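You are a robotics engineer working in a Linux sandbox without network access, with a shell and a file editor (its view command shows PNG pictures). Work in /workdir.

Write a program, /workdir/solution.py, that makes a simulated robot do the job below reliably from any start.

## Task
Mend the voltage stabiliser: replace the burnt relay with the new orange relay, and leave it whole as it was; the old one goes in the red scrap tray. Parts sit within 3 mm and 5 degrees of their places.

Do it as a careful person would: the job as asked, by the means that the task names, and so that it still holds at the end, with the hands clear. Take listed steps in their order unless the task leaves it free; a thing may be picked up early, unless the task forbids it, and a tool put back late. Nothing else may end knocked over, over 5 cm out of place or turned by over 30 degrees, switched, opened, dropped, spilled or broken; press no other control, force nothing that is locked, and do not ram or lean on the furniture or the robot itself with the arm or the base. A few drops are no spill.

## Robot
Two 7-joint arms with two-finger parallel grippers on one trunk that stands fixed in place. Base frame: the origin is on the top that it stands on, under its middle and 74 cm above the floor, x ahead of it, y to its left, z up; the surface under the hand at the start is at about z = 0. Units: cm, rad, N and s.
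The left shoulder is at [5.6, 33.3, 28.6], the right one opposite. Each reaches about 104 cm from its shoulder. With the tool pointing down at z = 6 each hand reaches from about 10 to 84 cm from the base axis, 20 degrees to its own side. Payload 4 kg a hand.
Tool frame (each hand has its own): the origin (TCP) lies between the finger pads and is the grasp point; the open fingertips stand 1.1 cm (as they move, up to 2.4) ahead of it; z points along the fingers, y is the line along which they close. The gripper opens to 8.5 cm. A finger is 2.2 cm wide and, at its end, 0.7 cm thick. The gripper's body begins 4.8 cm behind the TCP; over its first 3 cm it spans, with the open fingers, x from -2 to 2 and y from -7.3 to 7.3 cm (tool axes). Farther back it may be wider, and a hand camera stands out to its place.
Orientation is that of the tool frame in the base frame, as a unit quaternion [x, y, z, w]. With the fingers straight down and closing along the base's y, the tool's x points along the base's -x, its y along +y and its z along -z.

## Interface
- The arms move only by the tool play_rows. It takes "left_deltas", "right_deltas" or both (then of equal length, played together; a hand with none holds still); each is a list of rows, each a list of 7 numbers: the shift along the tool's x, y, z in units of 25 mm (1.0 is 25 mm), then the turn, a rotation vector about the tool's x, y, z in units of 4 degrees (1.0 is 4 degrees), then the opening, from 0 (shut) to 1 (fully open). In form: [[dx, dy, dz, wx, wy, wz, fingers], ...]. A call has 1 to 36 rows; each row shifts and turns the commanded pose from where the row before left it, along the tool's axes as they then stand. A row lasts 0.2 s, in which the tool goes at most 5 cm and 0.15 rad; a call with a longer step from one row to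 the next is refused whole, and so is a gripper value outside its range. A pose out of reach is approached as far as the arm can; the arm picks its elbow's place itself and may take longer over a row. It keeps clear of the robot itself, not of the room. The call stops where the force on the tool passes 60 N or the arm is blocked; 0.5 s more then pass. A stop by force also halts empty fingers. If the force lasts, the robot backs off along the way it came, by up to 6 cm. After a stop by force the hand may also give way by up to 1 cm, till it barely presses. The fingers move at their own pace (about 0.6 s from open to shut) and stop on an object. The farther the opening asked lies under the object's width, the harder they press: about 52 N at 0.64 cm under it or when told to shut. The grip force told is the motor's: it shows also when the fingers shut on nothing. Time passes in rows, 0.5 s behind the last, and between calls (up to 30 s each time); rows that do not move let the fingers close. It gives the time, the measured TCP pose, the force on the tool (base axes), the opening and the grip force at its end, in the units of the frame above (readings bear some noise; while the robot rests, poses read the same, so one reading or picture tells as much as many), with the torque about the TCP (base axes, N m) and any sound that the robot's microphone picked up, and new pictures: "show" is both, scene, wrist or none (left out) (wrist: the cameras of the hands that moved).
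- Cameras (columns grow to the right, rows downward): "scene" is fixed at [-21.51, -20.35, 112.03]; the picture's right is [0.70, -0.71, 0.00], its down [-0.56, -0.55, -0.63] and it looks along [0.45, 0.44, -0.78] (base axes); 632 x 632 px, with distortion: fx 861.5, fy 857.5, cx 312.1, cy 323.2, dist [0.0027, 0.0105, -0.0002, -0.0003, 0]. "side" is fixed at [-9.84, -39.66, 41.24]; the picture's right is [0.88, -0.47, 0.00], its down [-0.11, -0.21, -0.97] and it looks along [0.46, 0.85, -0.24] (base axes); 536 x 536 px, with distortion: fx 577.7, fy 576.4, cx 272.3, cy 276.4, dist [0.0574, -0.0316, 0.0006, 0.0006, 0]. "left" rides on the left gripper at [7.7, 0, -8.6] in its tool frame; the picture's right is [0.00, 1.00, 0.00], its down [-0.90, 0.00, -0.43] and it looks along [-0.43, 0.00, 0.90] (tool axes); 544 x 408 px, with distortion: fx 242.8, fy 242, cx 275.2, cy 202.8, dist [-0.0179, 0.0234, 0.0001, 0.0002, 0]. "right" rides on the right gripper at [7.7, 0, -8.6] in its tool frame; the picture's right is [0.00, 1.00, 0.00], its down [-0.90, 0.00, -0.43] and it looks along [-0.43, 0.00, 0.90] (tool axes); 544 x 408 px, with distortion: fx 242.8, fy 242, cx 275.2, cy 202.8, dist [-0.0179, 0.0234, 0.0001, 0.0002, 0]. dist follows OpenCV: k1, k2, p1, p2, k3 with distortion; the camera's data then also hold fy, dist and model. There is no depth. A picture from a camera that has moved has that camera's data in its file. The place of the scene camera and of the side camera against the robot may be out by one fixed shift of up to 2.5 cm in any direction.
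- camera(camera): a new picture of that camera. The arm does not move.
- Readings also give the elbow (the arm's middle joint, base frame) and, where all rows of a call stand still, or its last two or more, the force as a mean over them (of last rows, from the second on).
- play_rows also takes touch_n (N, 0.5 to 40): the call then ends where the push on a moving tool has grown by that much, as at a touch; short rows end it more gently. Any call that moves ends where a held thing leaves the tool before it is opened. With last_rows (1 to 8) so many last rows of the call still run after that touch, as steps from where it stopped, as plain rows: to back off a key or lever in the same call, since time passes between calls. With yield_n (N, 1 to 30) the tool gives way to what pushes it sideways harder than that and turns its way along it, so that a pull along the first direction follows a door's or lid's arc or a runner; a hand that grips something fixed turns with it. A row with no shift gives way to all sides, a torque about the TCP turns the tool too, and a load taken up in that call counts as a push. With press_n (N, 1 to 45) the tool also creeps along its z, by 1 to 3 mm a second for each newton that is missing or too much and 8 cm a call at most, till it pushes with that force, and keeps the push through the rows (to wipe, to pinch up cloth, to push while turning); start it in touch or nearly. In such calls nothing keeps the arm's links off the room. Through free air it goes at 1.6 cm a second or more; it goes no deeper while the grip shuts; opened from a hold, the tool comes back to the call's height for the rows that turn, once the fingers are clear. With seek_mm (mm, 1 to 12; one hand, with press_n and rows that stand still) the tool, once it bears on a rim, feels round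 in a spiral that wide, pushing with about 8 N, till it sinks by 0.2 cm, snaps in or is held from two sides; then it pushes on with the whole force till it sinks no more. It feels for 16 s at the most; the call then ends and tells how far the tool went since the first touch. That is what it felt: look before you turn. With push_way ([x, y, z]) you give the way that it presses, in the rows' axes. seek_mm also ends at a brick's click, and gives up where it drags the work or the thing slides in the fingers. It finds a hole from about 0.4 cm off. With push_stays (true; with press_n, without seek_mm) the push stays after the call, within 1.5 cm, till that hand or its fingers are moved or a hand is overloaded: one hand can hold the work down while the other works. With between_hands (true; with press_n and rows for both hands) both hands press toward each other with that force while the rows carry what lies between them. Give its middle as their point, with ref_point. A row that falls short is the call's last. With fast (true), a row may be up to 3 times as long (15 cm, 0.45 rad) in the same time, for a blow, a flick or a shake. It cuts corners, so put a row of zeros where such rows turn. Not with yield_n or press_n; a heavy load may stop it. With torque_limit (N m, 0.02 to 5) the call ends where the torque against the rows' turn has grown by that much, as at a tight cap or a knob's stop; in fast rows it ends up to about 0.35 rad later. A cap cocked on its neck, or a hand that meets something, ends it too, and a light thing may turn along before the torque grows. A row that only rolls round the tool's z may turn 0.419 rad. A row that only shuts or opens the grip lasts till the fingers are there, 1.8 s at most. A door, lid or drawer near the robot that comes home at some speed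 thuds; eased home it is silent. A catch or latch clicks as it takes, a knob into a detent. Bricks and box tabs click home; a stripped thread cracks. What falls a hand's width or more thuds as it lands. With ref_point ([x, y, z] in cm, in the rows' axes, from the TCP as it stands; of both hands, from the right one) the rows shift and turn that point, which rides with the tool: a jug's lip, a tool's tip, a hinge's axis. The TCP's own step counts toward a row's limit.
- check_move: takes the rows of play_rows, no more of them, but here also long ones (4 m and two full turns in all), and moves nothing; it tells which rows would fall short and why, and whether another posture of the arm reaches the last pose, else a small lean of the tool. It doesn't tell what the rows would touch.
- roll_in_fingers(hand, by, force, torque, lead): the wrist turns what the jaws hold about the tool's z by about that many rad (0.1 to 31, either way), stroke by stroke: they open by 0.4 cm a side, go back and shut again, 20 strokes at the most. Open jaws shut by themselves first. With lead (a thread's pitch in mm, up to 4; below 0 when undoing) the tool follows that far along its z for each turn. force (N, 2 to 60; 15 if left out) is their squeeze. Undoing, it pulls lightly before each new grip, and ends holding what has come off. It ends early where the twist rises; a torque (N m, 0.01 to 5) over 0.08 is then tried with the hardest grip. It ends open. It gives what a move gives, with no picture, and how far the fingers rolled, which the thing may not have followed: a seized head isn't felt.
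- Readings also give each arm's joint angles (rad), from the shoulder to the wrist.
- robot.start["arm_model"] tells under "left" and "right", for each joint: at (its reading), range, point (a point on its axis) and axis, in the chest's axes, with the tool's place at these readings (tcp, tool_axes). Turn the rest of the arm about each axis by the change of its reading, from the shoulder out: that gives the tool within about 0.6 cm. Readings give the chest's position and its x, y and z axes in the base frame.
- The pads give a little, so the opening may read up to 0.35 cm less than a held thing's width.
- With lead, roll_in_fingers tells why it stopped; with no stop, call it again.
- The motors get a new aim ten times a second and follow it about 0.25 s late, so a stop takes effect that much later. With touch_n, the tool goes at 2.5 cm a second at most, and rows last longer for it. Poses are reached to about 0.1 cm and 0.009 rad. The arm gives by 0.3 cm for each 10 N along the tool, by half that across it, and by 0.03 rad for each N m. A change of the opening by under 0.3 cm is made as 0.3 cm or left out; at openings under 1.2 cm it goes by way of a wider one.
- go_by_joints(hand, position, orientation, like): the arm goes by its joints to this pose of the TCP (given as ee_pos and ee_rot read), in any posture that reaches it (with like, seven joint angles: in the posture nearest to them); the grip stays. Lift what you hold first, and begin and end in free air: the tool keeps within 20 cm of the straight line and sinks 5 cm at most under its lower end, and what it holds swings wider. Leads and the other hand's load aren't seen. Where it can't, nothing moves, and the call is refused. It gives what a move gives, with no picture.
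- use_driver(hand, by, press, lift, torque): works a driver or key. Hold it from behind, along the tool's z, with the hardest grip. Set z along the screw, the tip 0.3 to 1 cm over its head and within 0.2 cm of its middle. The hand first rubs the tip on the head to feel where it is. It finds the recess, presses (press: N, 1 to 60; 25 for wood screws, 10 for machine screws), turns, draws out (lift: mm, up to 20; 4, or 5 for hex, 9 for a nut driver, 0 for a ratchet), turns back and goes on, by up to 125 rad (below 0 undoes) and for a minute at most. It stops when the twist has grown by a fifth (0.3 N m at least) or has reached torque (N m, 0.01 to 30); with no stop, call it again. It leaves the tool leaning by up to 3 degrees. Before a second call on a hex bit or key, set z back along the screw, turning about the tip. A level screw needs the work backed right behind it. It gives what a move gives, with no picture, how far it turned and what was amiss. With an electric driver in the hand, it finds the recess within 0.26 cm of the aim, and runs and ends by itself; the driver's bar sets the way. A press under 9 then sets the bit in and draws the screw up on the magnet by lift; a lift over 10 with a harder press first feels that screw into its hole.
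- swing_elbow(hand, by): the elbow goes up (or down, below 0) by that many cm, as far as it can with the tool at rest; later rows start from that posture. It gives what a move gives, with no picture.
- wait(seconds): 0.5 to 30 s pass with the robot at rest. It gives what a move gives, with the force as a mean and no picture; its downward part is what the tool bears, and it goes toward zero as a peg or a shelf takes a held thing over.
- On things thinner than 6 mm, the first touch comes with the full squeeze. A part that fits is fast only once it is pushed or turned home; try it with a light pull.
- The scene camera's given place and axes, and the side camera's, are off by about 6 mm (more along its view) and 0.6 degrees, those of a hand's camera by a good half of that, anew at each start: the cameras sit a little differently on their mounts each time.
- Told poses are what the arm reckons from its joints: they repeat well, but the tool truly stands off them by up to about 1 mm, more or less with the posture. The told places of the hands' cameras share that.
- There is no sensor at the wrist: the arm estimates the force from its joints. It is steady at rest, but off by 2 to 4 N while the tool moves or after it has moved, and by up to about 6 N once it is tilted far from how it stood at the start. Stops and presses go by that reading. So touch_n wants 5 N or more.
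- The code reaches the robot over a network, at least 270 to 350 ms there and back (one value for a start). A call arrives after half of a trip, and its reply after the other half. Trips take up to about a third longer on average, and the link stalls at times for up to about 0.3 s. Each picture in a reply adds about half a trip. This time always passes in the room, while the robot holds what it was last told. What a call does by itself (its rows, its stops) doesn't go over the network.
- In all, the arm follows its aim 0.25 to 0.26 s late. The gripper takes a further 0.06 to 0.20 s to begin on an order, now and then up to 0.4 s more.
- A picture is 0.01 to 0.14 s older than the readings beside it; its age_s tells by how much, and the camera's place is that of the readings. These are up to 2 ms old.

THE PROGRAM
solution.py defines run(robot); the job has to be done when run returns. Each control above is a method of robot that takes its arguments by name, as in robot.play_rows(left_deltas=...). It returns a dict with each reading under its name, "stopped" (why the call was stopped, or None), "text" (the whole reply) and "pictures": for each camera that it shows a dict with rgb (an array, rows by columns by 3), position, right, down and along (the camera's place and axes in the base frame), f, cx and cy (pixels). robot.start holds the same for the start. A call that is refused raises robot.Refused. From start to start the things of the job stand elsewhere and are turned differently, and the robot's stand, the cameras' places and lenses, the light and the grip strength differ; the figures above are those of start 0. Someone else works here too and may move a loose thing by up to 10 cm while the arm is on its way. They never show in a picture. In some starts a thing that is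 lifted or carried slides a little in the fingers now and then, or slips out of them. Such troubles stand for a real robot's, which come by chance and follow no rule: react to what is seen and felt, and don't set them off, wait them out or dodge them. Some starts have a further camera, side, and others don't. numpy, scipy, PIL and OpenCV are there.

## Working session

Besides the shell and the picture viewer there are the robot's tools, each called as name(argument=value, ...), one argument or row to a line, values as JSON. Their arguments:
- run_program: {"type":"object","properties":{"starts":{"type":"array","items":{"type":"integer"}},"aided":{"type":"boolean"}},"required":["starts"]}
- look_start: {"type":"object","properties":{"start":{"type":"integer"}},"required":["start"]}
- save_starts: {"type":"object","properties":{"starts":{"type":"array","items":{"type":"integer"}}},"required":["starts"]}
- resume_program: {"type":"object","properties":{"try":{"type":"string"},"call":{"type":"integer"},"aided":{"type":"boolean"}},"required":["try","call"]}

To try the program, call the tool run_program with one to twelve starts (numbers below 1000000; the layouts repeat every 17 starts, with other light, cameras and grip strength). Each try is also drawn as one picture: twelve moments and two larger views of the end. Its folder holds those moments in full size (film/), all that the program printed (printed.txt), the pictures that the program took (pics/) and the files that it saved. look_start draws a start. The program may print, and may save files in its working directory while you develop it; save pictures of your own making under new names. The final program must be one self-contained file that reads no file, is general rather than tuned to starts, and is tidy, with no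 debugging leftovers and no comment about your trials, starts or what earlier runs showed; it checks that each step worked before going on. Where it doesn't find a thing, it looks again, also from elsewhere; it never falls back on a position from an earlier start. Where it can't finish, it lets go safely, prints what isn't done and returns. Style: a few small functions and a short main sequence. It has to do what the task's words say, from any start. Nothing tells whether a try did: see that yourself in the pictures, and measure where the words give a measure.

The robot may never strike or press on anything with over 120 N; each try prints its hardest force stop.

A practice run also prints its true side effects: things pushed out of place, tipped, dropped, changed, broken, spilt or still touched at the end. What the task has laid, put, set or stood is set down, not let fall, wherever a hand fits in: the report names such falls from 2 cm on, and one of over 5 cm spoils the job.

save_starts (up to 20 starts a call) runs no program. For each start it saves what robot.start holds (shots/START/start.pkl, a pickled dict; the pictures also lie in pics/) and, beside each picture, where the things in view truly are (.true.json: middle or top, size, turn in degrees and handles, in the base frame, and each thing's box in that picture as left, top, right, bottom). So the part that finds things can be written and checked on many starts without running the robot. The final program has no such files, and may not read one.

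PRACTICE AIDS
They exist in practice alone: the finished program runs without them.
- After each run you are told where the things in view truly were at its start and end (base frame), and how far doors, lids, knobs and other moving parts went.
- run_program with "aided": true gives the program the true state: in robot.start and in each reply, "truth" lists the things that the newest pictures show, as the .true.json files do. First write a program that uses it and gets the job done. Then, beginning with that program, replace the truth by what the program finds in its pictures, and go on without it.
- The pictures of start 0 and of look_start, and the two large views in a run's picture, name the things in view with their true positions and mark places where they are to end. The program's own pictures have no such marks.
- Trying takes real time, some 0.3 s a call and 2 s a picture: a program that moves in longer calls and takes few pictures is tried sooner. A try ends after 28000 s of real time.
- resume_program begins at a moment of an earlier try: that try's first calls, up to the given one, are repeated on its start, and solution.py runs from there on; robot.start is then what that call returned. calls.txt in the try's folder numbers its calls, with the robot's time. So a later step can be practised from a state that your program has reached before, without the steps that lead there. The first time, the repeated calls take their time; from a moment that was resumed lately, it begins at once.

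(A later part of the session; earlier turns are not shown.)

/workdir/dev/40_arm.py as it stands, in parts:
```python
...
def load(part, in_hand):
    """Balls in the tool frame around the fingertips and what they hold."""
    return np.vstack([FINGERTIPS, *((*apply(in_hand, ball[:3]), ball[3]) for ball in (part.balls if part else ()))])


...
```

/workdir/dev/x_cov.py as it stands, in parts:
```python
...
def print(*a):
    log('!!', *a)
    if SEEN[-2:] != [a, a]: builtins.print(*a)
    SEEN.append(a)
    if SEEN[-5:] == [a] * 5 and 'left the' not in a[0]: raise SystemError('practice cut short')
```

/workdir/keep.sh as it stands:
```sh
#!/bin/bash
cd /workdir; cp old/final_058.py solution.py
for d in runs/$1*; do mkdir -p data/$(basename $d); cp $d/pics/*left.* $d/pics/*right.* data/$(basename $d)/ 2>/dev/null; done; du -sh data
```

```bash
cd /workdir; sed -i 's/final_058/final_066/' keep.sh; ./keep.sh 066; ls runs/066_start401 runs/066_start401/film; head -c 1500 runs/066_start401/calls.txt; grep -n -i "left the\|slip" runs/066_start40[138]/calls.txt | cut -c1-400; diff <(sed -n '/^def grips/,/^def onward/p' old/final_058.py) <(sed -n '/^def grips/,/^def onward/p' old/final_066.py); grep -n -A3 "holds=((shift(), (7" old/final_058.py; cat tmp/slips.txt | head -30
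```

```text
593M	data
runs/066_start401:
calls.txt
film
film.png
pics
printed.txt
solution.py

runs/066_start401/film:
00_0s.png
01_28s.png
02_61s.png
03_97s.png
04_130s.png
05_170s.png
06_208s.png
07_265s.png
08_312s.png
09_392s.png
10_461s.png
11_558s.png
1 5.5 s play_rows
2 12.1 s play_rows
3 12.5 s camera
4 16.1 s play_rows
5 16.5 s camera
6 20.1 s play_rows
7 20.5 s camera
8 24.5 s play_rows
9 24.8 s camera
10 28.5 s play_rows
11 28.9 s camera
12 46.2 s check_move
13 52.8 s play_rows
14 53.1 s camera
15 53.8 s check_move
16 60.8 s play_rows
17 61.2 s camera
18 65.5 s check_move
19 73.6 s play_rows
20 74.0 s camera
21 74.8 s check_move
22 81.3 s play_rows
23 81.7 s camera
24 84.2 s check_move
25 89.5 s play_rows
26 89.9 s camera
27 90.6 s check_move
28 97.2 s play_rows
29 98.9 s swing_elbow
30 99.3 s camera
31 113.8 s check_move
32 117.2 s play_rows
33 117.5 s camera
34 119.3 s play_rows
35 122.8 s play_rows
36 123.1 s camera
37 125.3 s play_rows
38 127.9 s play_rows
39 129.2 s play_rows
40 129.7 s check_move
41 139.8 s play_rows
42 142.2 s play_rows
43 144.5 s swing_elbow
44 146.5 s play_rows
45 152.0 s play_rows
46 154.4 s play_rows
47 156.2 s play_rows
48 157.7 s play_rows
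49 158.1 s camera
50 161.8 s check_move
51 170.5 s play_rows
52 170.9 s camera
53 172.9 s play_rows
54 176.6 s play_rows
55 176.9 s camera
56 178.4 s play_rows
57 181.1 s play_rows
58 182.3 s play_rows
59 182.9 s check_move
60 186.9 s play_rows
61 188.8 s play_rows
62 194.3 s play_rows
63 195.8 s play_rows
64 197.5 s play_rows
65 199.2 s play_rows
66 201.4 s play_rows
67 201.7 s camera
68 202.6 s check_move
69 207.6 s play_rows
70 207.9 s camera
71 208.9 s check_move
72 213.9 s play_rows
73 214.3 s camera
74 216.3 s play_rows
75 219.5 s play_rows
76 21917a18,22
> def approach(part, tool):
>     """The pose from which the fingers go to a grip: above it or, to clear the cover's walls, behind it."""
>     return shift(z=1) @ tool @ shift(z=-HOVER) if part is COVER else shift(z=HOVER) @ tool
> 
> 
194:    holds=((shift(), (7.0, 1.4, 2.0), 1.32, 0),
195-           *((shift(x, 0, -5.9) @ turn(np.pi), (0.2, 9, 9), 0.65, 10) for x in (-8, 8))),
196-    balls=tuple((x, 0, -3.5, 4.0) for x in (-5.5, 0, 5.5)))
197-
runs/002_start0 0 0 {'stopped': None, 'text': 'right hand would fall short: row 
runs/003_start0 0 0     voltage stabiliser [24.1, 20.8, 3.9] -88.0 0;    orange 
runs/005_start0 0 0 [([24.1, 21.2, 10.0], 100.0, 0)] [([24.1, 20.9, 3.9], -88.0,
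runs/006_start102 0 0 
runs/006_start119 0 0 
runs/006_start136 0 0 
runs/006_start17 0 0 
runs/006_start34 0 0 
runs/006_start51 0 0 
runs/006_start68 0 0 
runs/006_start85 0 0 
runs/007_start102 0 0 [23.87, 20.31, 11.25] [0.9, 6.3, -27.9] [([23.8, 20.3, 3.9],
runs/008_start102 0 0 
runs/009_start102 0 0 [1.9, -1.0, 0.1] [([26.1, 4.0, 0.8], -90.0, 0)]
runs/010_start5 0 0 NameError: name 'PICS' is not defined
runs/011_start5 0 0 KeyError: 'size'
runs/012_start0 0 0 
runs/012_start5 0 0 
runs/013_start0 0 0      [([24.1, 20.8, 3.9], -88.0, 0), ([23.9, 25.8, 9.1], 92.
runs/014_start17 0 0 TROUBLE the left hand did not get to its place (None)
runs/014_start18 0 0 
runs/014_start19 0 0 
runs/014_start20 0 0 TROUBLE the left hand did not get to its place (None)
runs/014_start21 0 0 TROUBLE the new relay is not in the fingers
runs/014_start23 0 0 
runs/014_start24 0 0 TROUBLE the left hand did not get to its place (None)
runs/014_start25 0 0 TROUBLE the left hand finds no way to move the new relay
runs/015_start26 0 0 TypeError: Arm.cost() takes 3 positional arguments but 4 wer
runs/015_start27 0 0 TypeError: Arm.cost() takes 3 positional arguments but 4 wer
runs/015_start28 0 0 TypeError: Arm.cost() takes 3 positional arguments but 4 wer
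```

View /workdir/runs/066_start401/film.png

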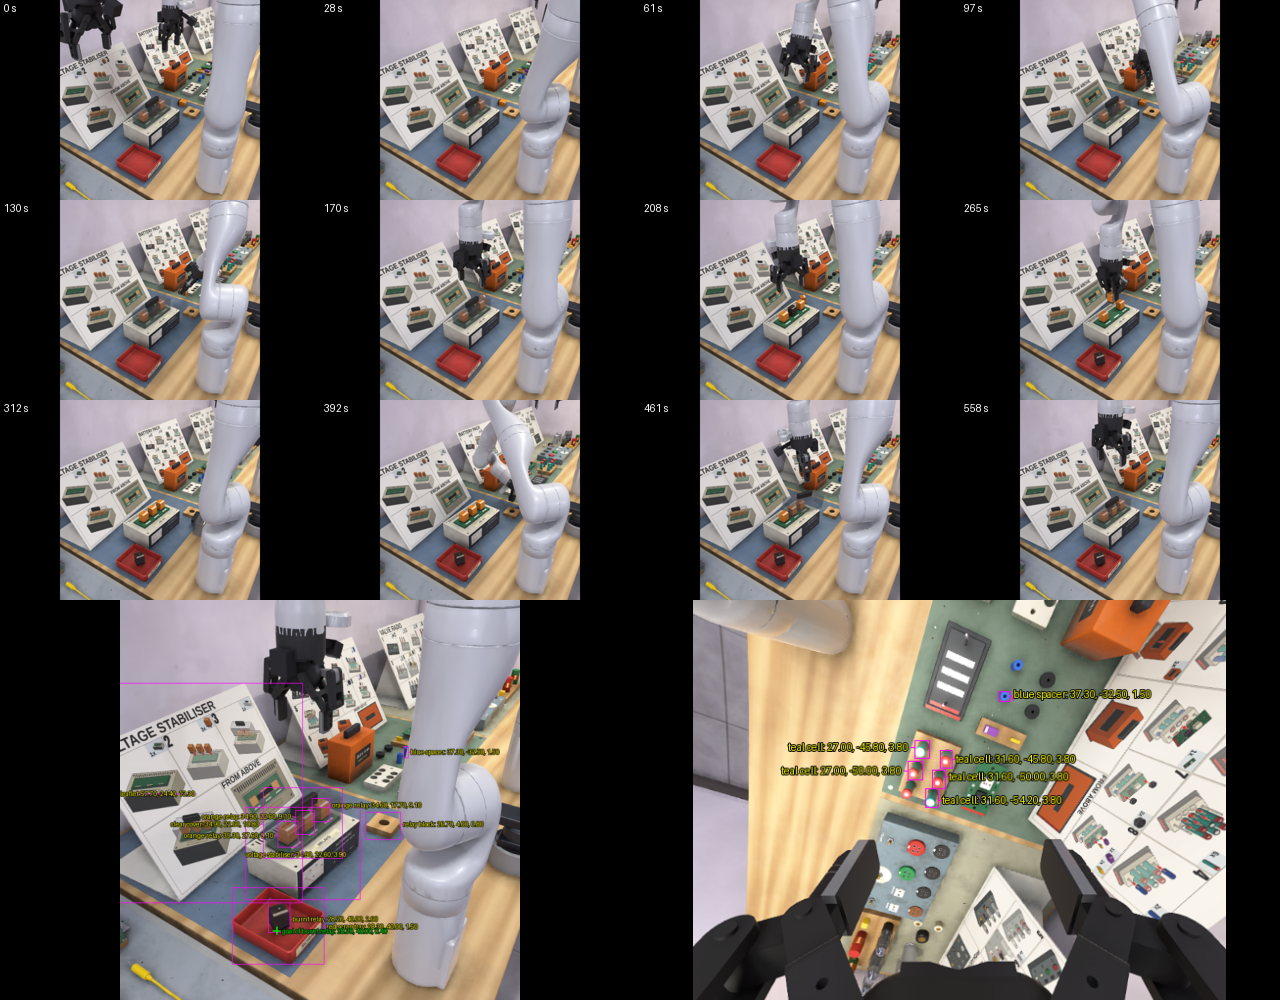

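```bash
cd /workdir; python - <<'E'
import cv2,glob,numpy as np
ims=[]
for d in sorted(glob.glob('runs/066_*')):
    im=cv2.imread(sorted(glob.glob(d+'/film/*.png'))[-1]); im=cv2.resize(im,(400,400),interpolation=cv2.INTER_AREA)
    cv2.putText(im,d[-3:],(5,22),0,0.8,(0,255,255),2); ims.append(im)
cv2.imwrite('tmp/e66.png',np.vstack([np.hstack(ims[i:i+4]) for i in (0,4,8)]))
E
```

```text
(no output)
```

View /workdir/tmp/e66.png

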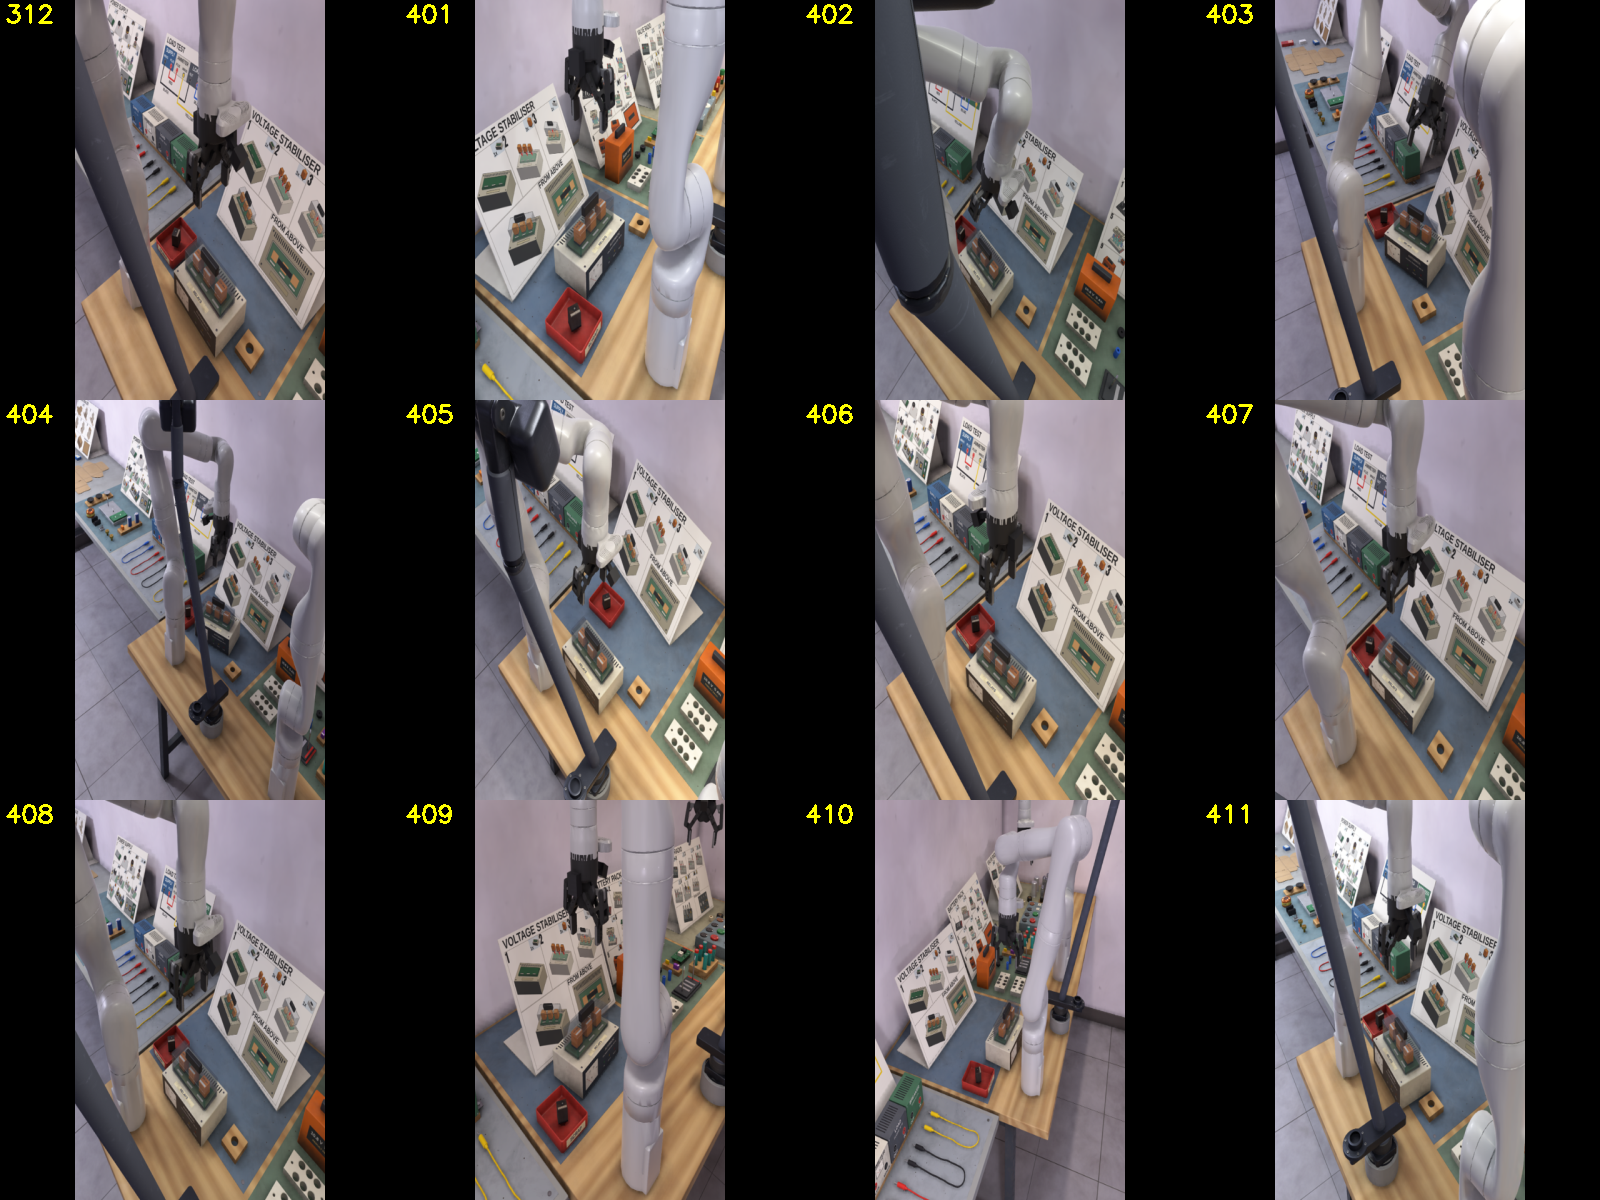

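run_program(
  starts=[412,413,414,415,416,417,418,419,420,421,422,423],
)

```text
start 412: the program ran to its end; ended at 358 s after 148 calls; force stops 0; side effects: none; picture: runs/067_start412/film.png
truly, at the start (base frame, cm): voltage stabiliser middle [19.0, 20.6, 3.9], turned -94.0 degrees; orange relay middle [19.3, 25.6, 9.1], turned 86.0 degrees; orange relay middle [18.6, 15.7, 9.1], turned 86.0 degrees; orange relay middle [30.9, 13.6, 1.2], turned -143.0 degrees; clear cover middle [19.0, 20.6, 10.8], turned -94.0 degrees; burnt relay middle [19.0, 20.6, 9.1], turned 86.0 degrees; red scrap tray top [35.5, 25.5, 0.4], turned 59.0 degrees; yellow banana plug middle [40.7, 58.2, 0.6], turned 90.0 degrees; yellow banana plug middle [40.7, 63.4, 0.6], turned 90.0 degrees; relay block middle [26.8, 4.0, 0.8], turned -90.0 degrees; leaflet middle [59.4, 23.1, 13.3], turned -80.0 degrees; orange pack cover middle [46.3, -15.5, 6.6], turned -90.0 degrees; yellow banana lead middle [28.5, 60.8, 0.3]; black banana plug middle [40.7, 70.2, 0.6], turned 90.0 degrees; red scrap tray middle [35.5, 25.5, 1.5], turned -121.0 degrees; black banana plug middle [40.7, 75.4, 0.6], turned 90.0 degrees
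truly, at the end (base frame, cm): voltage stabiliser middle [19.0, 20.6, 3.9], turned -94.0 degrees; orange relay middle [19.3, 25.6, 9.1], turned 86.0 degrees; orange relay middle [18.6, 15.7, 9.1], turned 86.0 degrees; orange relay middle [19.0, 20.6, 9.1], turned 86.0 degrees; clear cover middle [19.0, 20.6, 10.8], turned -94.0 degrees; burnt relay middle [35.7, 25.5, 2.6], turned 89.0 degrees; red scrap tray top [35.5, 25.5, 0.4], turned 59.0 degrees; red scrap tray middle [35.5, 25.5, 1.5], turned -121.0 degrees; relay block middle [26.8, 4.0, 0.8], turned -90.0 degrees; teal cell middle [31.6, -45.8, 3.8], turned -60.0 degrees; teal cell middle [27.0, -45.8, 3.8], turned 160.0 degrees; teal cell middle [31.6, -50.0, 3.8], turned 80.0 degrees; teal cell middle [27.0, -50.0, 3.8], turned 90.0 degrees; teal cell middle [31.6, -54.2, 3.8], turned 10.0 degrees; blue spacer middle [37.3, -32.5, 1.5], turned 90.0 degrees; cell block middle [29.3, -50.0, 1.2], turned -90.0 degrees
The stabiliser is mended.

start 413: the program ran to its end; ended at 450 s after 182 calls; force stops 0; side effects: none; picture: runs/067_start413/film.png
truly, at the start (base frame, cm): voltage stabiliser middle [20.6, 31.1, 3.9], turned -86.0 degrees; orange relay middle [20.2, 36.1, 9.1], turned 94.0 degrees; orange relay middle [20.9, 26.1, 9.1], turned 94.0 degrees; orange relay middle [16.2, 6.8, 1.2], turned -61.0 degrees; clear cover middle [20.6, 31.1, 10.8], turned -86.0 degrees; burnt relay middle [20.6, 31.1, 9.1], turned 94.0 degrees; red scrap tray top [28.3, 50.0, 0.4], turned 90.0 degrees; orange pack cover middle [46.3, -5.5, 6.6], turned -90.0 degrees; cell holder middle [36.3, -5.5, 0.9], turned -90.0 degrees; relay block middle [26.8, 14.0, 0.8], turned -90.0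 degrees; cell holder middle [26.8, -5.5, 0.9], turned -90.0 degrees; leaflet middle [54.5, 27.9, 13.3], turned -102.0 degrees; blue spacer middle [37.3, -17.5, 1.5], turned 90.0 degrees; red scrap tray middle [28.3, 50.0, 1.5], turned -90.0 degrees; black thumb nut middle [43.3, -17.5, 0.8], turned 90.0 degrees; blue spacer middle [37.3, -22.5, 1.5], turned 90.0 degrees
truly, at the end (base frame, cm): voltage stabiliser middle [20.6, 31.1, 3.9], turned -86.0 degrees; orange relay middle [20.2, 36.1, 9.1], turned 94.0 degrees; orange relay middle [20.9, 26.1, 9.1], turned 94.0 degrees; orange relay middle [20.6, 31.1, 9.1], turned 94.0 degrees; clear cover middle [20.6, 31.1, 10.8], turned -86.0 degrees; burnt relay middle [28.4, 50.1, 2.6], turned 150.0 degrees; red scrap tray top [28.3, 50.0, 0.4], turned 90.0 degrees; relay block middle [26.8, 14.0, 0.8], turned -90.0 degrees; teal cell middle [31.6, -40.0, 3.8], turned 80.0 degrees; teal cell middle [31.6, -44.2, 3.8], turned 10.0 degrees; teal cell middle [31.6, -35.8, 3.8], turned -60.0 degrees; teal cell middle [27.0, -40.0, 3.8], turned 90.0 degrees; teal cell middle [27.0, -35.8, 3.8], turned 160.0 degrees; red scrap tray middle [28.3, 50.0, 1.5], turned -90.0 degrees; cell block middle [29.3, -40.0, 1.2], turned -90.0 degrees; green contact board middle [41.0, -40.0, 2.1], turned -90.0 degrees
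Trouble: the cover has left the fingers.
The stabiliser is mended.

start 414: the program ran to its end; ended at 469 s after 194 calls; force stops 0; side effects: none; picture: runs/067_start414/film.png
truly, at the start (base frame, cm): voltage stabiliser middle [20.0, 14.4, 3.9], turned -92.0 degrees; orange relay middle [20.1, 19.4, 9.1], turned 88.0 degrees; orange relay middle [19.8, 9.4, 9.1], turned 88.0 degrees; orange relay middle [33.2, 1.0, 1.2], turned -55.0 degrees; clear cover middle [20.0, 14.4, 10.8], turned -92.0 degrees; burnt relay middle [20.0, 14.4, 9.1], turned 88.0 degrees; red scrap tray top [23.3, 35.0, 0.4], turned 90.0 degrees; leaflet middle [49.4, 11.2, 13.3], turned -96.0 degrees; yellow banana plug middle [35.7, 53.2, 0.6], turned 90.0 degrees; yellow banana plug middle [35.7, 58.4, 0.6], turned 90.0 degrees; orange pack cover middle [41.3, -20.5, 6.6], turned -90.0 degrees; relay block middle [21.8, -1.0, 0.8], turned -90.0 degrees; black banana plug middle [35.7, 65.2, 0.6], turned 90.0 degrees; yellow banana lead middle [23.4, 55.8, 0.3]; red scrap tray middle [23.3, 35.0, 1.5], turned -90.0 degrees; black banana plug middle [35.7, 70.4, 0.6], turned 90.0 degrees
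truly, at the end (base frame, cm): voltage stabiliser middle [20.0, 14.4, 3.9], turned -92.0 degrees; orange relay middle [20.1, 19.4, 9.1], turned 88.0 degrees; orange relay middle [19.8, 9.4, 9.1], turned 88.0 degrees; orange relay middle [20.0, 14.4, 9.1], turned 88.0 degrees; clear cover middle [20.0, 14.4, 10.8], turned -92.0 degrees; burnt relay middle [23.1, 34.9, 2.6], turned 150.0 degrees; red scrap tray top [23.3, 35.0, 0.4], turned 90.0 degrees; relay block middle [21.8, -1.0, 0.8], turned -90.0 degrees; red scrap tray middle [23.3, 35.0, 1.5], turned -90.0 degrees; teal cell middle [26.6, -50.8, 3.8], turned -60.0 degrees; leaflet middle [49.4, 11.2, 13.3], turned -96.0 degrees; blue spacer middle [32.3, -37.5, 1.5], turned 90.0 degrees; teal cell middle [22.0, -50.8, 3.8], turned 160.0 degrees; teal cell middle [26.6, -55.0, 3.8], turned 80.0 degrees; fuse block middle [34.8, -43.7, 0.7], turned -90.0 degrees; black thumb nut middle [38.3, -38.0, 0.8], turned 90.0 degrees
Trouble: the new relay has moved.
The stabiliser is mended.

start 415: the program ran to its end; ended at 346 s after 148 calls; force stops 0; side effects: none; picture: runs/067_start415/film.png
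truly, at the start (base frame, cm): voltage stabiliser middle [14.6, 15.6, 3.9], turned -79.0 degrees; orange relay middle [13.7, 20.5, 9.1], turned 101.0 degrees; orange relay middle [15.6, 10.7, 9.1], turned 101.0 degrees; orange relay middle [35.4, 28.1, 1.2], turned -99.0 degrees; clear cover middle [14.6, 15.6, 10.8], turned -79.0 degrees; burnt relay middle [14.6, 15.6, 9.1], turned 101.0 degrees; red scrap tray top [23.3, 35.0, 0.4], turned 90.0 degrees; orange pack cover middle [41.3, -20.5, 6.6], turned -90.0 degrees; leaflet middle [51.6, 19.0, 13.3], turned -86.0 degrees; wiring chart middle [59.9, 73.8, 13.3], turned -90.0 degrees; black banana plug middle [35.7, 65.2, 0.6], turned 90.0 degrees; yellow banana plug middle [35.7, 58.4, 0.6], turned 90.0 degrees; relay block middle [21.8, -1.0, 0.8], turned -90.0 degrees; black banana plug middle [35.7, 70.4, 0.6], turned 90.0 degrees; yellow banana plug middle [35.7, 53.2, 0.6], turned 90.0 degrees; cell holder middle [31.3, -20.5, 0.9], turned -90.0 degrees
truly, at the end (base frame, cm): voltage stabiliser middle [14.6, 15.6, 3.9], turned -79.0 degrees; orange relay middle [13.7, 20.5, 9.1], turned 101.0 degrees; orange relay middle [15.6, 10.7, 9.1], turned 101.0 degrees; orange relay middle [14.6, 15.6, 9.1], turned 101.0 degrees; clear cover middle [14.6, 15.6, 10.8], turned -79.0 degrees; burnt relay middle [23.0, 35.0, 2.6], turned 150.0 degrees; red scrap tray top [23.3, 35.0, 0.4], turned 90.0 degrees; relay block middle [21.8, -1.0, 0.8], turned -90.0 degrees; teal cell middle [26.6, -50.8, 3.8], turned -60.0 degrees; red scrap tray middle [23.3, 35.0, 1.5], turned -90.0 degrees; blue spacer middle [32.3, -37.5, 1.5], turned 90.0 degrees; teal cell middle [22.0, -50.8, 3.8], turned 160.0 degrees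; teal cell middle [26.6, -55.0, 3.8], turned 80.0 degrees; fuse block middle [34.8, -43.7, 0.7], turned -90.0 degrees; black thumb nut middle [38.3, -38.0, 0.8], turned 90.0 degrees; blue spacer middle [32.3, -32.5, 1.5], turned 90.0 degrees
The stabiliser is mended.

start 416: the program ran to its end; ended at 424 s after 164 calls; force stops 0; side effects: none; picture: runs/067_start416/film.png
truly, at the start (base frame, cm): voltage stabiliser middle [22.1, 35.3, 3.9], turned -96.0 degrees; orange relay middle [22.6, 40.3, 9.1], turned 84.0 degrees; orange relay middle [21.6, 30.3, 9.1], turned 84.0 degrees; orange relay middle [29.9, 21.2, 1.2], turned -10.0 degrees; clear cover middle [22.1, 35.3, 10.8], turned -96.0 degrees; burnt relay middle [22.1, 35.3, 9.1], turned 84.0 degrees; red scrap tray top [23.3, 55.0, 0.4], turned 90.0 degrees; orange pack cover middle [41.3, -0.5, 6.6], turned -90.0 degrees; cell holder middle [31.3, -0.5, 0.9], turned -90.0 degrees; black thumb nut middle [38.3, -12.5, 0.8], turned 90.0 degrees; blue spacer middle [32.3, -12.5, 1.5], turned 90.0 degrees; cell holder middle [21.8, -0.5, 0.9], turned -90.0 degrees; blue spacer middle [32.3, -17.5, 1.5], turned 90.0 degrees; black thumb nut middle [38.3, -18.0, 0.8], turned 90.0 degrees; leaflet middle [58.2, -17.5, 13.3], turned -90.0 degrees; battery pack base middle [23.3, -17.5, 4.4], turned -90.0 degrees
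truly, at the end (base frame, cm): voltage stabiliser middle [22.1, 35.3, 3.9], turned -96.0 degrees; orange relay middle [22.6, 40.3, 9.1], turned 84.0 degrees; orange relay middle [21.6, 30.3, 9.1], turned 84.0 degrees; orange relay middle [22.1, 35.3, 9.1], turned 84.0 degrees; clear cover middle [22.1, 35.3, 10.8], turned -96.0 degrees; burnt relay middle [22.9, 55.0, 2.6], turned -30.0 degrees; red scrap tray top [23.3, 55.0, 0.4], turned 90.0 degrees; relay block middle [21.8, 19.0, 0.8], turned -90.0 degrees; red scrap tray middle [23.3, 55.0, 1.5], turned -90.0 degrees; teal cell middle [26.6, -39.2, 3.8], turned 10.0 degrees; leaflet middle [50.5, 36.0, 13.3], turned -81.0 degrees; teal cell middle [26.6, -35.0, 3.8], turned 80.0 degrees; teal cell middle [26.6, -30.8, 3.8], turned -60.0 degrees; teal cell middle [22.0, -35.0, 3.8], turned 90.0 degrees; green contact board middle [36.0, -35.0, 2.1], turned -90.0 degrees; teal cell middle [22.0, -30.8, 3.8], turned 160.0 degrees
Trouble: the new relay is not where it was.
The stabiliser is mended.

start 417: the program ran to its end; ended at 329 s after 133 calls; force stops 0; side effects: none; picture: runs/067_start417/film.png
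truly, at the start (base frame, cm): voltage stabiliser middle [27.6, 36.4, 3.9], turned -57.0 degrees; orange relay middle [24.8, 40.5, 9.1], turned 123.0 degrees; orange relay middle [30.3, 32.2, 9.1], turned 123.0 degrees; orange relay middle [29.2, 19.2, 1.2], turned -16.0 degrees; clear cover middle [27.6, 36.4, 10.8], turned -57.0 degrees; burnt relay middle [27.6, 36.4, 9.1], turned 123.0 degrees; red scrap tray top [23.3, 55.0, 0.4], turned 90.0 degrees; orange pack cover middle [41.3, -0.5, 6.6], turned -90.0 degrees; leaflet middle [53.2, 36.0, 13.3], turned -87.0 degrees; cell holder middle [31.3, -0.5, 0.9], turned -90.0 degrees; cell holder middle [21.8, -0.5, 0.9], turned -90.0 degrees; blue spacer middle [32.3, -12.5, 1.5], turned 90.0 degrees; black thumb nut middle [38.3, -12.5, 0.8], turned 90.0 degrees; leaflet middle [58.2, -17.5, 13.3], turned -90.0 degrees; red scrap tray middle [23.3, 55.0, 1.5], turned -90.0 degrees; relay block middle [21.8, 19.0, 0.8], turned -90.0 degrees
truly, at the end (base frame, cm): voltage stabiliser middle [27.5, 36.4, 3.9], turned -57.0 degrees; orange relay middle [24.8, 40.5, 9.1], turned 123.0 degrees; orange relay middle [30.3, 32.2, 9.1], turned 123.0 degrees; orange relay middle [27.5, 36.4, 9.1], turned 124.0 degrees; clear cover middle [27.5, 36.4, 10.8], turned -57.0 degrees; burnt relay middle [23.4, 55.2, 2.6], turned 120.0 degrees; red scrap tray top [23.3, 55.0, 0.4], turned 90.0 degrees; leaflet middle [53.2, 36.0, 13.3], turned -87.0 degrees; relay block middle [21.8, 19.0, 0.8], turned -90.0 degrees; teal cell middle [26.6, -39.2, 3.8], turned 10.0 degrees; red scrap tray middle [23.3, 55.0, 1.5], turned -90.0 degrees; teal cell middle [26.6, -35.0, 3.8], turned 80.0 degrees; teal cell middle [26.6,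 -30.8, 3.8], turned -60.0 degrees; teal cell middle [22.0, -35.0, 3.8], turned 90.0 degrees; green contact board middle [36.0, -35.0, 2.1], turned -90.0 degrees; teal cell middle [22.0, -30.8, 3.8], turned 160.0 degrees
The stabiliser is mended.

start 418: the program ran to its end; ended at 317 s after 131 calls; force stops 0; side effects: none; picture: runs/067_start418/film.png
truly, at the start (base frame, cm): voltage stabiliser middle [34.9, 22.6, 3.9], turned -94.0 degrees; orange relay middle [35.3, 27.6, 9.1], turned 86.0 degrees; orange relay middle [34.6, 17.7, 9.1], turned 86.0 degrees; orange relay middle [34.2, -0.4, 1.2], turned -86.0 degrees; clear cover middle [34.9, 22.6, 10.8], turned -94.0 degrees; burnt relay middle [34.9, 22.6, 9.1], turned 86.0 degrees; red scrap tray top [28.3, 40.0, 0.4], turned 90.0 degrees; orange pack cover middle [46.3, -15.5, 6.6], turned -90.0 degrees; relay block middle [26.8, 4.0, 0.8], turned -90.0 degrees; cell holder middle [36.3, -15.5, 0.9], turned -90.0 degrees; yellow banana plug middle [40.7, 58.2, 0.6], turned 90.0 degrees; leaflet middle [57.7, 24.4, 13.3], turned -86.0 degrees; cell holder middle [26.8, -15.5, 0.9], turned -90.0 degrees; yellow banana plug middle [40.7, 63.4, 0.6], turned 90.0 degrees; yellow banana lead middle [28.5, 60.8, 0.3]; red scrap tray middle [28.3, 40.0, 1.5], turned -90.0 degrees
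truly, at the end (base frame, cm): voltage stabiliser middle [34.9, 22.6, 3.9], turned -94.0 degrees; orange relay middle [35.3, 27.6, 9.1], turned 86.0 degrees; orange relay middle [34.6, 17.7, 9.1], turned 86.0 degrees; orange relay middle [34.9, 22.6, 9.1], turned 86.0 degrees; clear cover middle [34.9, 22.6, 10.8], turned -94.0 degrees; burnt relay middle [28.2, 39.9, 2.6], turned 60.0 degrees; red scrap tray top [28.3, 40.0, 0.4], turned 90.0 degrees; leaflet middle [57.7, 24.4, 13.3], turned -86.0 degrees; teal cell middle [31.6, -45.8, 3.8], turned -60.0 degrees; red scrap tray middle [28.3, 40.0, 1.5], turned -90.0 degrees; teal cell middle [27.0, -45.8, 3.8], turned 160.0 degrees; teal cell middle [31.6, -50.0, 3.8], turned 80.0 degrees; relay block middle [26.8, 4.0, 0.8], turned -90.0 degrees; teal cell middle [27.0, -50.0, 3.8], turned 90.0 degrees; teal cell middle [31.6, -54.2, 3.8], turned 10.0 degrees; blue spacer middle [37.3, -32.5, 1.5], turned 90.0 degrees
The stabiliser is mended.

start 419: the program ran to its end; ended at 436 s after 180 calls; force stops 0; side effects: none; picture: runs/067_start419/film.png
truly, at the start (base frame, cm): voltage stabiliser middle [20.0, 27.8, 3.9], turned -98.0 degrees; orange relay middle [20.7, 32.7, 9.1], turned 82.0 degrees; orange relay middle [19.2, 22.8, 9.1], turned 82.0 degrees; orange relay middle [32.4, 17.5, 1.2], turned -2.0 degrees; clear cover middle [20.0, 27.8, 10.8], turned -98.0 degrees; burnt relay middle [20.0, 27.8, 9.1], turned 82.0 degrees; red scrap tray top [23.3, 45.0, 0.4], turned 90.0 degrees; orange pack cover middle [41.3, -10.5, 6.6], turned -90.0 degrees; cell holder middle [31.3, -10.5, 0.9], turned -90.0 degrees; relay block middle [21.8, 9.0, 0.8], turned -90.0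 degrees; leaflet middle [49.3, 26.4, 13.3], turned -97.0 degrees; cell holder middle [21.8, -10.5, 0.9], turned -90.0 degrees; black thumb nut middle [38.3, -22.5, 0.8], turned 90.0 degrees; blue spacer middle [32.3, -22.5, 1.5], turned 90.0 degrees; yellow banana plug middle [35.7, 63.2, 0.6], turned 90.0 degrees; red scrap tray middle [23.3, 45.0, 1.5], turned -90.0 degrees
truly, at the end (base frame, cm): voltage stabiliser middle [20.0, 27.8, 3.9], turned -98.0 degrees; orange relay middle [20.7, 32.7, 9.1], turned 82.0 degrees; orange relay middle [19.2, 22.8, 9.1], turned 82.0 degrees; orange relay middle [20.0, 27.8, 9.1], turned 81.0 degrees; clear cover middle [20.0, 27.8, 10.8], turned -98.0 degrees; burnt relay middle [23.1, 45.2, 2.6], turned 150.0 degrees; red scrap tray top [23.3, 45.0, 0.4], turned 90.0 degrees; relay block middle [21.8, 9.0, 0.8], turned -90.0 degrees; teal cell middle [26.6, -40.8, 3.8], turned -60.0 degrees; red scrap tray middle [23.3, 45.0, 1.5], turned -90.0 degrees; teal cell middle [26.6, -45.0, 3.8], turned 80.0 degrees; teal cell middle [26.6, -49.2, 3.8], turned 10.0 degrees; teal cell middle [22.0, -40.8, 3.8], turned 160.0 degrees; leaflet middle [49.3, 26.4, 13.3], turned -97.0 degrees; teal cell middle [22.0, -45.0, 3.8], turned 90.0 degrees; green contact board middle [36.0, -45.0, 2.1], turned -90.0 degrees
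Trouble: the new relay has moved.
The stabiliser is mended.

start 420: the program ran to its end; ended at 393 s after 151 calls; force stops 0; side effects: none; picture: runs/067_start420/film.png
truly, at the start (base frame, cm): voltage stabiliser middle [32.6, 36.1, 3.9], turned -65.0 degrees; orange relay middle [30.4, 40.6, 9.1], turned 115.0 degrees; orange relay middle [34.7, 31.5, 9.1], turned 115.0 degrees; orange relay middle [18.7, 26.1, 1.2], turned 119.0 degrees; clear cover middle [32.6, 36.1, 10.8], turned -65.0 degrees; burnt relay middle [32.6, 36.1, 9.1], turned 115.0 degrees; red scrap tray top [28.3, 55.0, 0.4], turned 90.0 degrees; orange pack cover middle [46.3, -0.5, 6.6], turned -90.0 degrees; cell holder middle [36.3, -0.5, 0.9], turned -90.0 degrees; cell holder middle [26.8, -0.5, 0.9], turned -90.0 degrees; blue spacer middle [37.3, -12.5, 1.5], turned 90.0 degrees; black thumb nut middle [43.3, -12.5, 0.8], turned 90.0 degrees; blue spacer middle [37.3, -17.5, 1.5], turned 90.0 degrees; black thumb nut middle [43.3, -18.0, 0.8], turned 90.0 degrees; battery pack base middle [28.3, -17.5, 4.4], turned -90.0 degrees; relay block middle [26.8, 19.0, 0.8], turned -90.0 degrees
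truly, at the end (base frame, cm): voltage stabiliser middle [32.6, 36.1, 3.9], turned -65.0 degrees; orange relay middle [30.4, 40.6, 9.1], turned 115.0 degrees; orange relay middle [34.7, 31.5, 9.1], turned 115.0 degrees; orange relay middle [32.6, 36.0, 9.1], turned 115.0 degrees; clear cover middle [32.6, 36.1, 10.8], turned -64.0 degrees; burnt relay middle [28.4, 55.1, 2.6], turned 120.0 degrees; red scrap tray top [28.3, 55.0, 0.4], turned 90.0 degrees; leaflet middle [55.0, 30.2, 13.3], turned -93.0 degrees; relay block middle [26.8, 19.0, 0.8], turned -90.0 degrees; teal cell middle [31.6, -39.2, 3.8], turned 10.0 degrees; teal cell middle [31.6, -35.0, 3.8], turned 80.0 degrees; red scrap tray middle [28.3, 55.0, 1.5], turned -90.0 degrees; teal cell middle [27.0, -35.0, 3.8], turned 90.0 degrees; teal cell middle [31.6, -30.8, 3.8], turned -60.0 degrees; teal cell middle [27.0, -30.8, 3.8], turned 160.0 degrees; cell block middle [29.3, -35.0, 1.2], turned -90.0 degrees
The stabiliser is mended.

start 421: the program ran to its end; ended at 407 s after 165 calls; force stops 0; side effects: none; picture: runs/067_start421/film.png
truly, at the start (base frame, cm): voltage stabiliser middle [28.6, 27.0, 3.9], turned -72.0 degrees; orange relay middle [27.1, 31.8, 9.1], turned 108.0 degrees; orange relay middle [30.1, 22.3, 9.1], turned 108.0 degrees; orange relay middle [0.9, 21.4, 1.2], turned 159.0 degrees; clear cover middle [28.6, 27.0, 10.8], turned -72.0 degrees; burnt relay middle [28.6, 27.0, 9.1], turned 108.0 degrees; red scrap tray top [23.3, 45.0, 0.4], turned 90.0 degrees; orange pack cover middle [41.3, -10.5, 6.6], turned -90.0 degrees; yellow banana plug middle [35.7, 63.2, 0.6], turned 90.0 degrees; yellow banana plug middle [35.7, 68.4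, 0.6], turned 90.0 degrees; black banana plug middle [35.7, 75.2, 0.6], turned 90.0 degrees; leaflet middle [53.2, 25.0, 13.3], turned -93.0 degrees; wiring chart middle [60.0, 83.8, 13.3], turned -90.0 degrees; black banana plug middle [35.7, 80.4, 0.6], turned 90.0 degrees; yellow banana lead middle [23.5, 65.8, 0.3]; relay block middle [21.8, 9.0, 0.8], turned -90.0 degrees
truly, at the end (base frame, cm): voltage stabiliser middle [28.6, 27.0, 3.9], turned -72.0 degrees; orange relay middle [27.1, 31.8, 9.1], turned 108.0 degrees; orange relay middle [30.1, 22.3, 9.1], turned 108.0 degrees; orange relay middle [28.6, 27.0, 9.1], turned 108.0 degrees; clear cover middle [28.6, 27.0, 10.8], turned -72.0 degrees; burnt relay middle [23.2, 44.9, 2.6], turned 150.0 degrees; red scrap tray top [23.3, 45.0, 0.4], turned 90.0 degrees; leaflet middle [53.2, 25.0, 13.3], turned -93.0 degrees; red scrap tray middle [23.3, 45.0, 1.5], turned -90.0 degrees; teal cell middle [26.6, -40.8, 3.8], turned -60.0 degrees; teal cell middle [26.6, -45.0, 3.8], turned 80.0 degrees; relay block middle [21.8, 9.0, 0.8], turned -90.0 degrees; teal cell middle [26.6, -49.2, 3.8], turned 10.0 degrees; teal cell middle [22.0, -40.8, 3.8], turned 160.0 degrees; teal cell middle [22.0, -45.0, 3.8], turned 90.0 degrees; green contact board middle [36.0, -45.0, 2.1], turned -90.0 degrees
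The stabiliser is mended.

start 422: the program ran to its end; ended at 788 s after 322 calls; force stops 0; side effects: none; picture: runs/067_start422/film.png
truly, at the start (base frame, cm): voltage stabiliser middle [18.6, 20.0, 3.9], turned -92.0 degrees; orange relay middle [18.8, 25.0, 9.1], turned 88.0 degrees; orange relay middle [18.5, 15.0, 9.1], turned 88.0 degrees; orange relay middle [12.5, -1.9, 1.2], turned -81.0 degrees; clear cover middle [18.6, 20.0, 10.8], turned -92.0 degrees; burnt relay middle [18.6, 20.0, 9.1], turned 88.0 degrees; red scrap tray top [37.9, 31.0, 0.4], turned 4.0 degrees; relay block middle [26.8, 4.0, 0.8], turned -90.0 degrees; orange pack cover middle [46.3, -15.5, 6.6], turned -90.0 degrees; cell holder middle [36.3, -15.5, 0.9], turned -90.0 degrees; leaflet middle [59.3, 23.3, 13.3], turned -100.0 degrees; yellow banana plug middle [40.7, 58.2, 0.6], turned 90.0 degrees; cell holder middle [26.8, -15.5, 0.9], turned -90.0 degrees; yellow banana lead middle [28.5, 60.8, 0.3]; yellow banana plug middle [40.7, 63.4, 0.6], turned 90.0 degrees; red scrap tray middle [37.9, 31.0, 1.5], turned -176.0 degrees
truly, at the end (base frame, cm): voltage stabiliser middle [18.6, 20.0, 3.9], turned -92.0 degrees; orange relay middle [18.8, 25.0, 9.1], turned 88.0 degrees; orange relay middle [18.5, 15.0, 9.1], turned 88.0 degrees; orange relay middle [18.6, 19.9, 9.1], turned 88.0 degrees; clear cover middle [18.6, 20.0, 10.8], turned -92.0 degrees; burnt relay middle [37.7, 30.9, 2.6], turned 154.0 degrees; red scrap tray top [37.9, 31.0, 0.4], turned 4.0 degrees; relay block middle [26.8, 4.0, 0.8], turned -90.0 degrees; teal cell middle [31.6, -45.8, 3.8], turned -60.0 degrees; teal cell middle [27.0, -45.8, 3.8], turned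 160.0 degrees; teal cell middle [31.6, -50.0, 3.8], turned 80.0 degrees; teal cell middle [27.0, -50.0, 3.8], turned 90.0 degrees; teal cell middle [31.6, -54.2, 3.8], turned 10.0 degrees; red scrap tray middle [37.9, 31.0, 1.5], turned -176.0 degrees; blue spacer middle [37.3, -32.5, 1.5], turned 90.0 degrees; cell block middle [29.3, -50.0, 1.2], turned -90.0 degrees
Trouble: the new relay has moved.
Trouble: the new relay has left the fingers.
Trouble: the new relay has moved.
Trouble: the new relay has moved.
Trouble: the new relay has moved.
Trouble: the cover has left the fingers.
The stabiliser is mended.

start 423: the program ran to its end; ended at 356 s after 147 calls; force stops 0; side effects: none; picture: runs/067_start423/film.png
truly, at the start (base frame, cm): voltage stabiliser middle [22.5, 19.8, 3.9], turned -83.0 degrees; orange relay middle [21.9, 24.7, 9.1], turned 97.0 degrees; orange relay middle [23.1, 14.8, 9.1], turned 97.0 degrees; orange relay middle [10.8, 12.1, 1.2], turned -31.0 degrees; clear cover middle [22.5, 19.8, 10.8], turned -83.0 degrees; burnt relay middle [22.5, 19.8, 9.1], turned 97.0 degrees; red scrap tray top [28.3, 40.0, 0.4], turned 90.0 degrees; leaflet middle [54.5, 14.0, 13.3], turned -93.0 degrees; orange pack cover middle [46.3, -15.5, 6.6], turned -90.0 degrees; relay block middle [26.8, 4.0, 0.8], turned -90.0 degrees; cell holder middle [36.3, -15.5, 0.9], turned -90.0 degrees; yellow banana plug middle [40.7, 58.2, 0.6], turned 90.0 degrees; cell holder middle [26.8, -15.5, 0.9], turned -90.0 degrees; yellow banana plug middle [40.7, 63.4, 0.6], turned 90.0 degrees; yellow banana lead middle [28.4, 60.8, 0.3]; black banana plug middle [40.7, 70.2, 0.6], turned 90.0 degrees
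truly, at the end (base frame, cm): voltage stabiliser middle [22.5, 19.8, 3.9], turned -83.0 degrees; orange relay middle [21.9, 24.7, 9.1], turned 97.0 degrees; orange relay middle [23.1, 14.8, 9.1], turned 97.0 degrees; orange relay middle [22.5, 19.8, 9.1], turned 97.0 degrees; clear cover middle [22.5, 19.8, 10.8], turned -83.0 degrees; burnt relay middle [28.4, 40.2, 2.6], turned 120.0 degrees; red scrap tray top [28.3, 40.0, 0.4], turned 90.0 degrees; relay block middle [26.8, 4.0, 0.8], turned -90.0 degrees; teal cell middle [31.6, -45.8, 3.8], turned -60.0 degrees; teal cell middle [27.0, -45.8, 3.8], turned 160.0 degrees; teal cell middle [31.6, -50.0, 3.8], turned 80.0 degrees; teal cell middle [27.0, -50.0, 3.8], turned 90.0 degrees; red scrap tray middle [28.3, 40.0, 1.5], turned -90.0 degrees; teal cell middle [31.6, -54.2, 3.8], turned 10.0 degrees; blue spacer middle [37.3, -32.5, 1.5], turned 90.0 degrees; cell block middle [29.3, -50.0, 1.2], turned -90.0 degrees
The stabiliser is mended.
```

```bash
cd /workdir; ./keep.sh 067; python - <<'E'
import cv2,glob,numpy as np,json,os
fs=sorted(f for f in glob.glob('data/067_start422/*left.png'))
print(len(fs))
ims=[]
for i,f in enumerate(fs):
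    j=json.load(open(f[:-3]+'json'))
    print(os.path.basename(f)[:3],np.round(j['position'],0),end=' | ')
    im=cv2.resize(cv2.imread(f),(272,204),interpolation=cv2.INTER_AREA); cv2.putText(im,os.path.basename(f)[:3],(5,18),0,0.6,(0,255,255),2); ims.append(im)
ims=ims[10:52]; ims+=[ims[0]*0]*(-len(ims)%7)
cv2.imwrite('tmp/m.png',np.vstack([np.hstack(ims[i:i+7]) for i in range(0,len(ims),7)]))
E
```

```text
736M	data
80
000 [27. 51. 45.] | 005 [30. 57. 48.] | 007 [39. 38. 48.] | 010 [58. 23. 47.] | 012 [32. 11. 48.] | 015 [12. -0. 48.] | 020 [38. 24. 24.] | 024 [22. -1. 27.] | 028 [41. 40. 25.] | 032 [40. 21. 25.] | 036 [21. -3. 21.] | 041 [ 8. -4. 22.] | 046 [21. -1. 16.] | 049 [21. -1. 10.] | 057 [ 6. -6. 35.] | 060 [ 14. -13.  34.] | 064 [24. -2. 34.] | 068 [ 20. -10.  21.] | 071 [  4. -12.  21.] | 077 [  4. -10.  17.] | 081 [  4. -10.  11.] | 094 [14. -5. 17.] | 098 [ 13. -10.  11.] | 101 [ 13. -10.   5.] | 111 [ 9. -1. 35.] | 115 [19. -9. 34.] | 118 [27.  4. 34.] | 122 [22.  4. 21.] | 125 [ 9.  1. 22.] | 129 [12. -3. 18.] | 132 [12. -3. 12.] | 139 [ 7.  0. 35.] | 142 [16. -8. 34.] | 145 [25.  4. 34.] | 149 [21.  4. 21.] | 152 [ 9.  1. 22.] | 156 [12. -4. 17.] | 159 [12. -4. 11.] | 166 [ 7.  0. 35.] | 169 [16. -8. 34.] | 172 [25.  4. 34.] | 175 [21.  4. 21.] | 179 [ 8.  1. 22.] | 183 [24.  2. 13.] | 186 [24.  2.  7.] | 198 [43. 17. 13.] | 201 [35.  2. 11.] | 205 [35.  3.  5.] | 211 [28.  4. 34.] | 214 [42.  8. 34.] | 218 [40. 23. 34.] | 221 [39. 20. 21.] | 224 [29.  7. 21.] | 229 [33. 13. 20.] | 232 [32. 13. 14.] | 245 [35.  5.  9.] | 248 [18. 11. 30.] | 251 [18. 11. 23.] | 263 [13.  3. 34.] | 266 [28.  1. 34.] | 269 [32. 15. 34.] | 273 [27. 17. 31.] | 276 [14.  8. 31.] | 279 [24.  7. 31.] | 282 [22. 25. 29.] | 286 [21. 24. 22.] | 298 [16. -4. 24.] | 302 [25. 14.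 28.] | 305 [18. 10. 23.] | 308 [18. 10. 17.] | 314 [47. 27. 17.] | 320 [47. 26. 17.] | 324 [41. 28. 16.] | 327 [40. 28. 10.] | 333 [18. 10. 23.] | 335 [18. 10. 19.] | 346 [ 16. -25.  23.] | 349 [ 16. -24.  16.] | 355 [18. 11. 29.] | 357 [18. 11. 26.] | 
```

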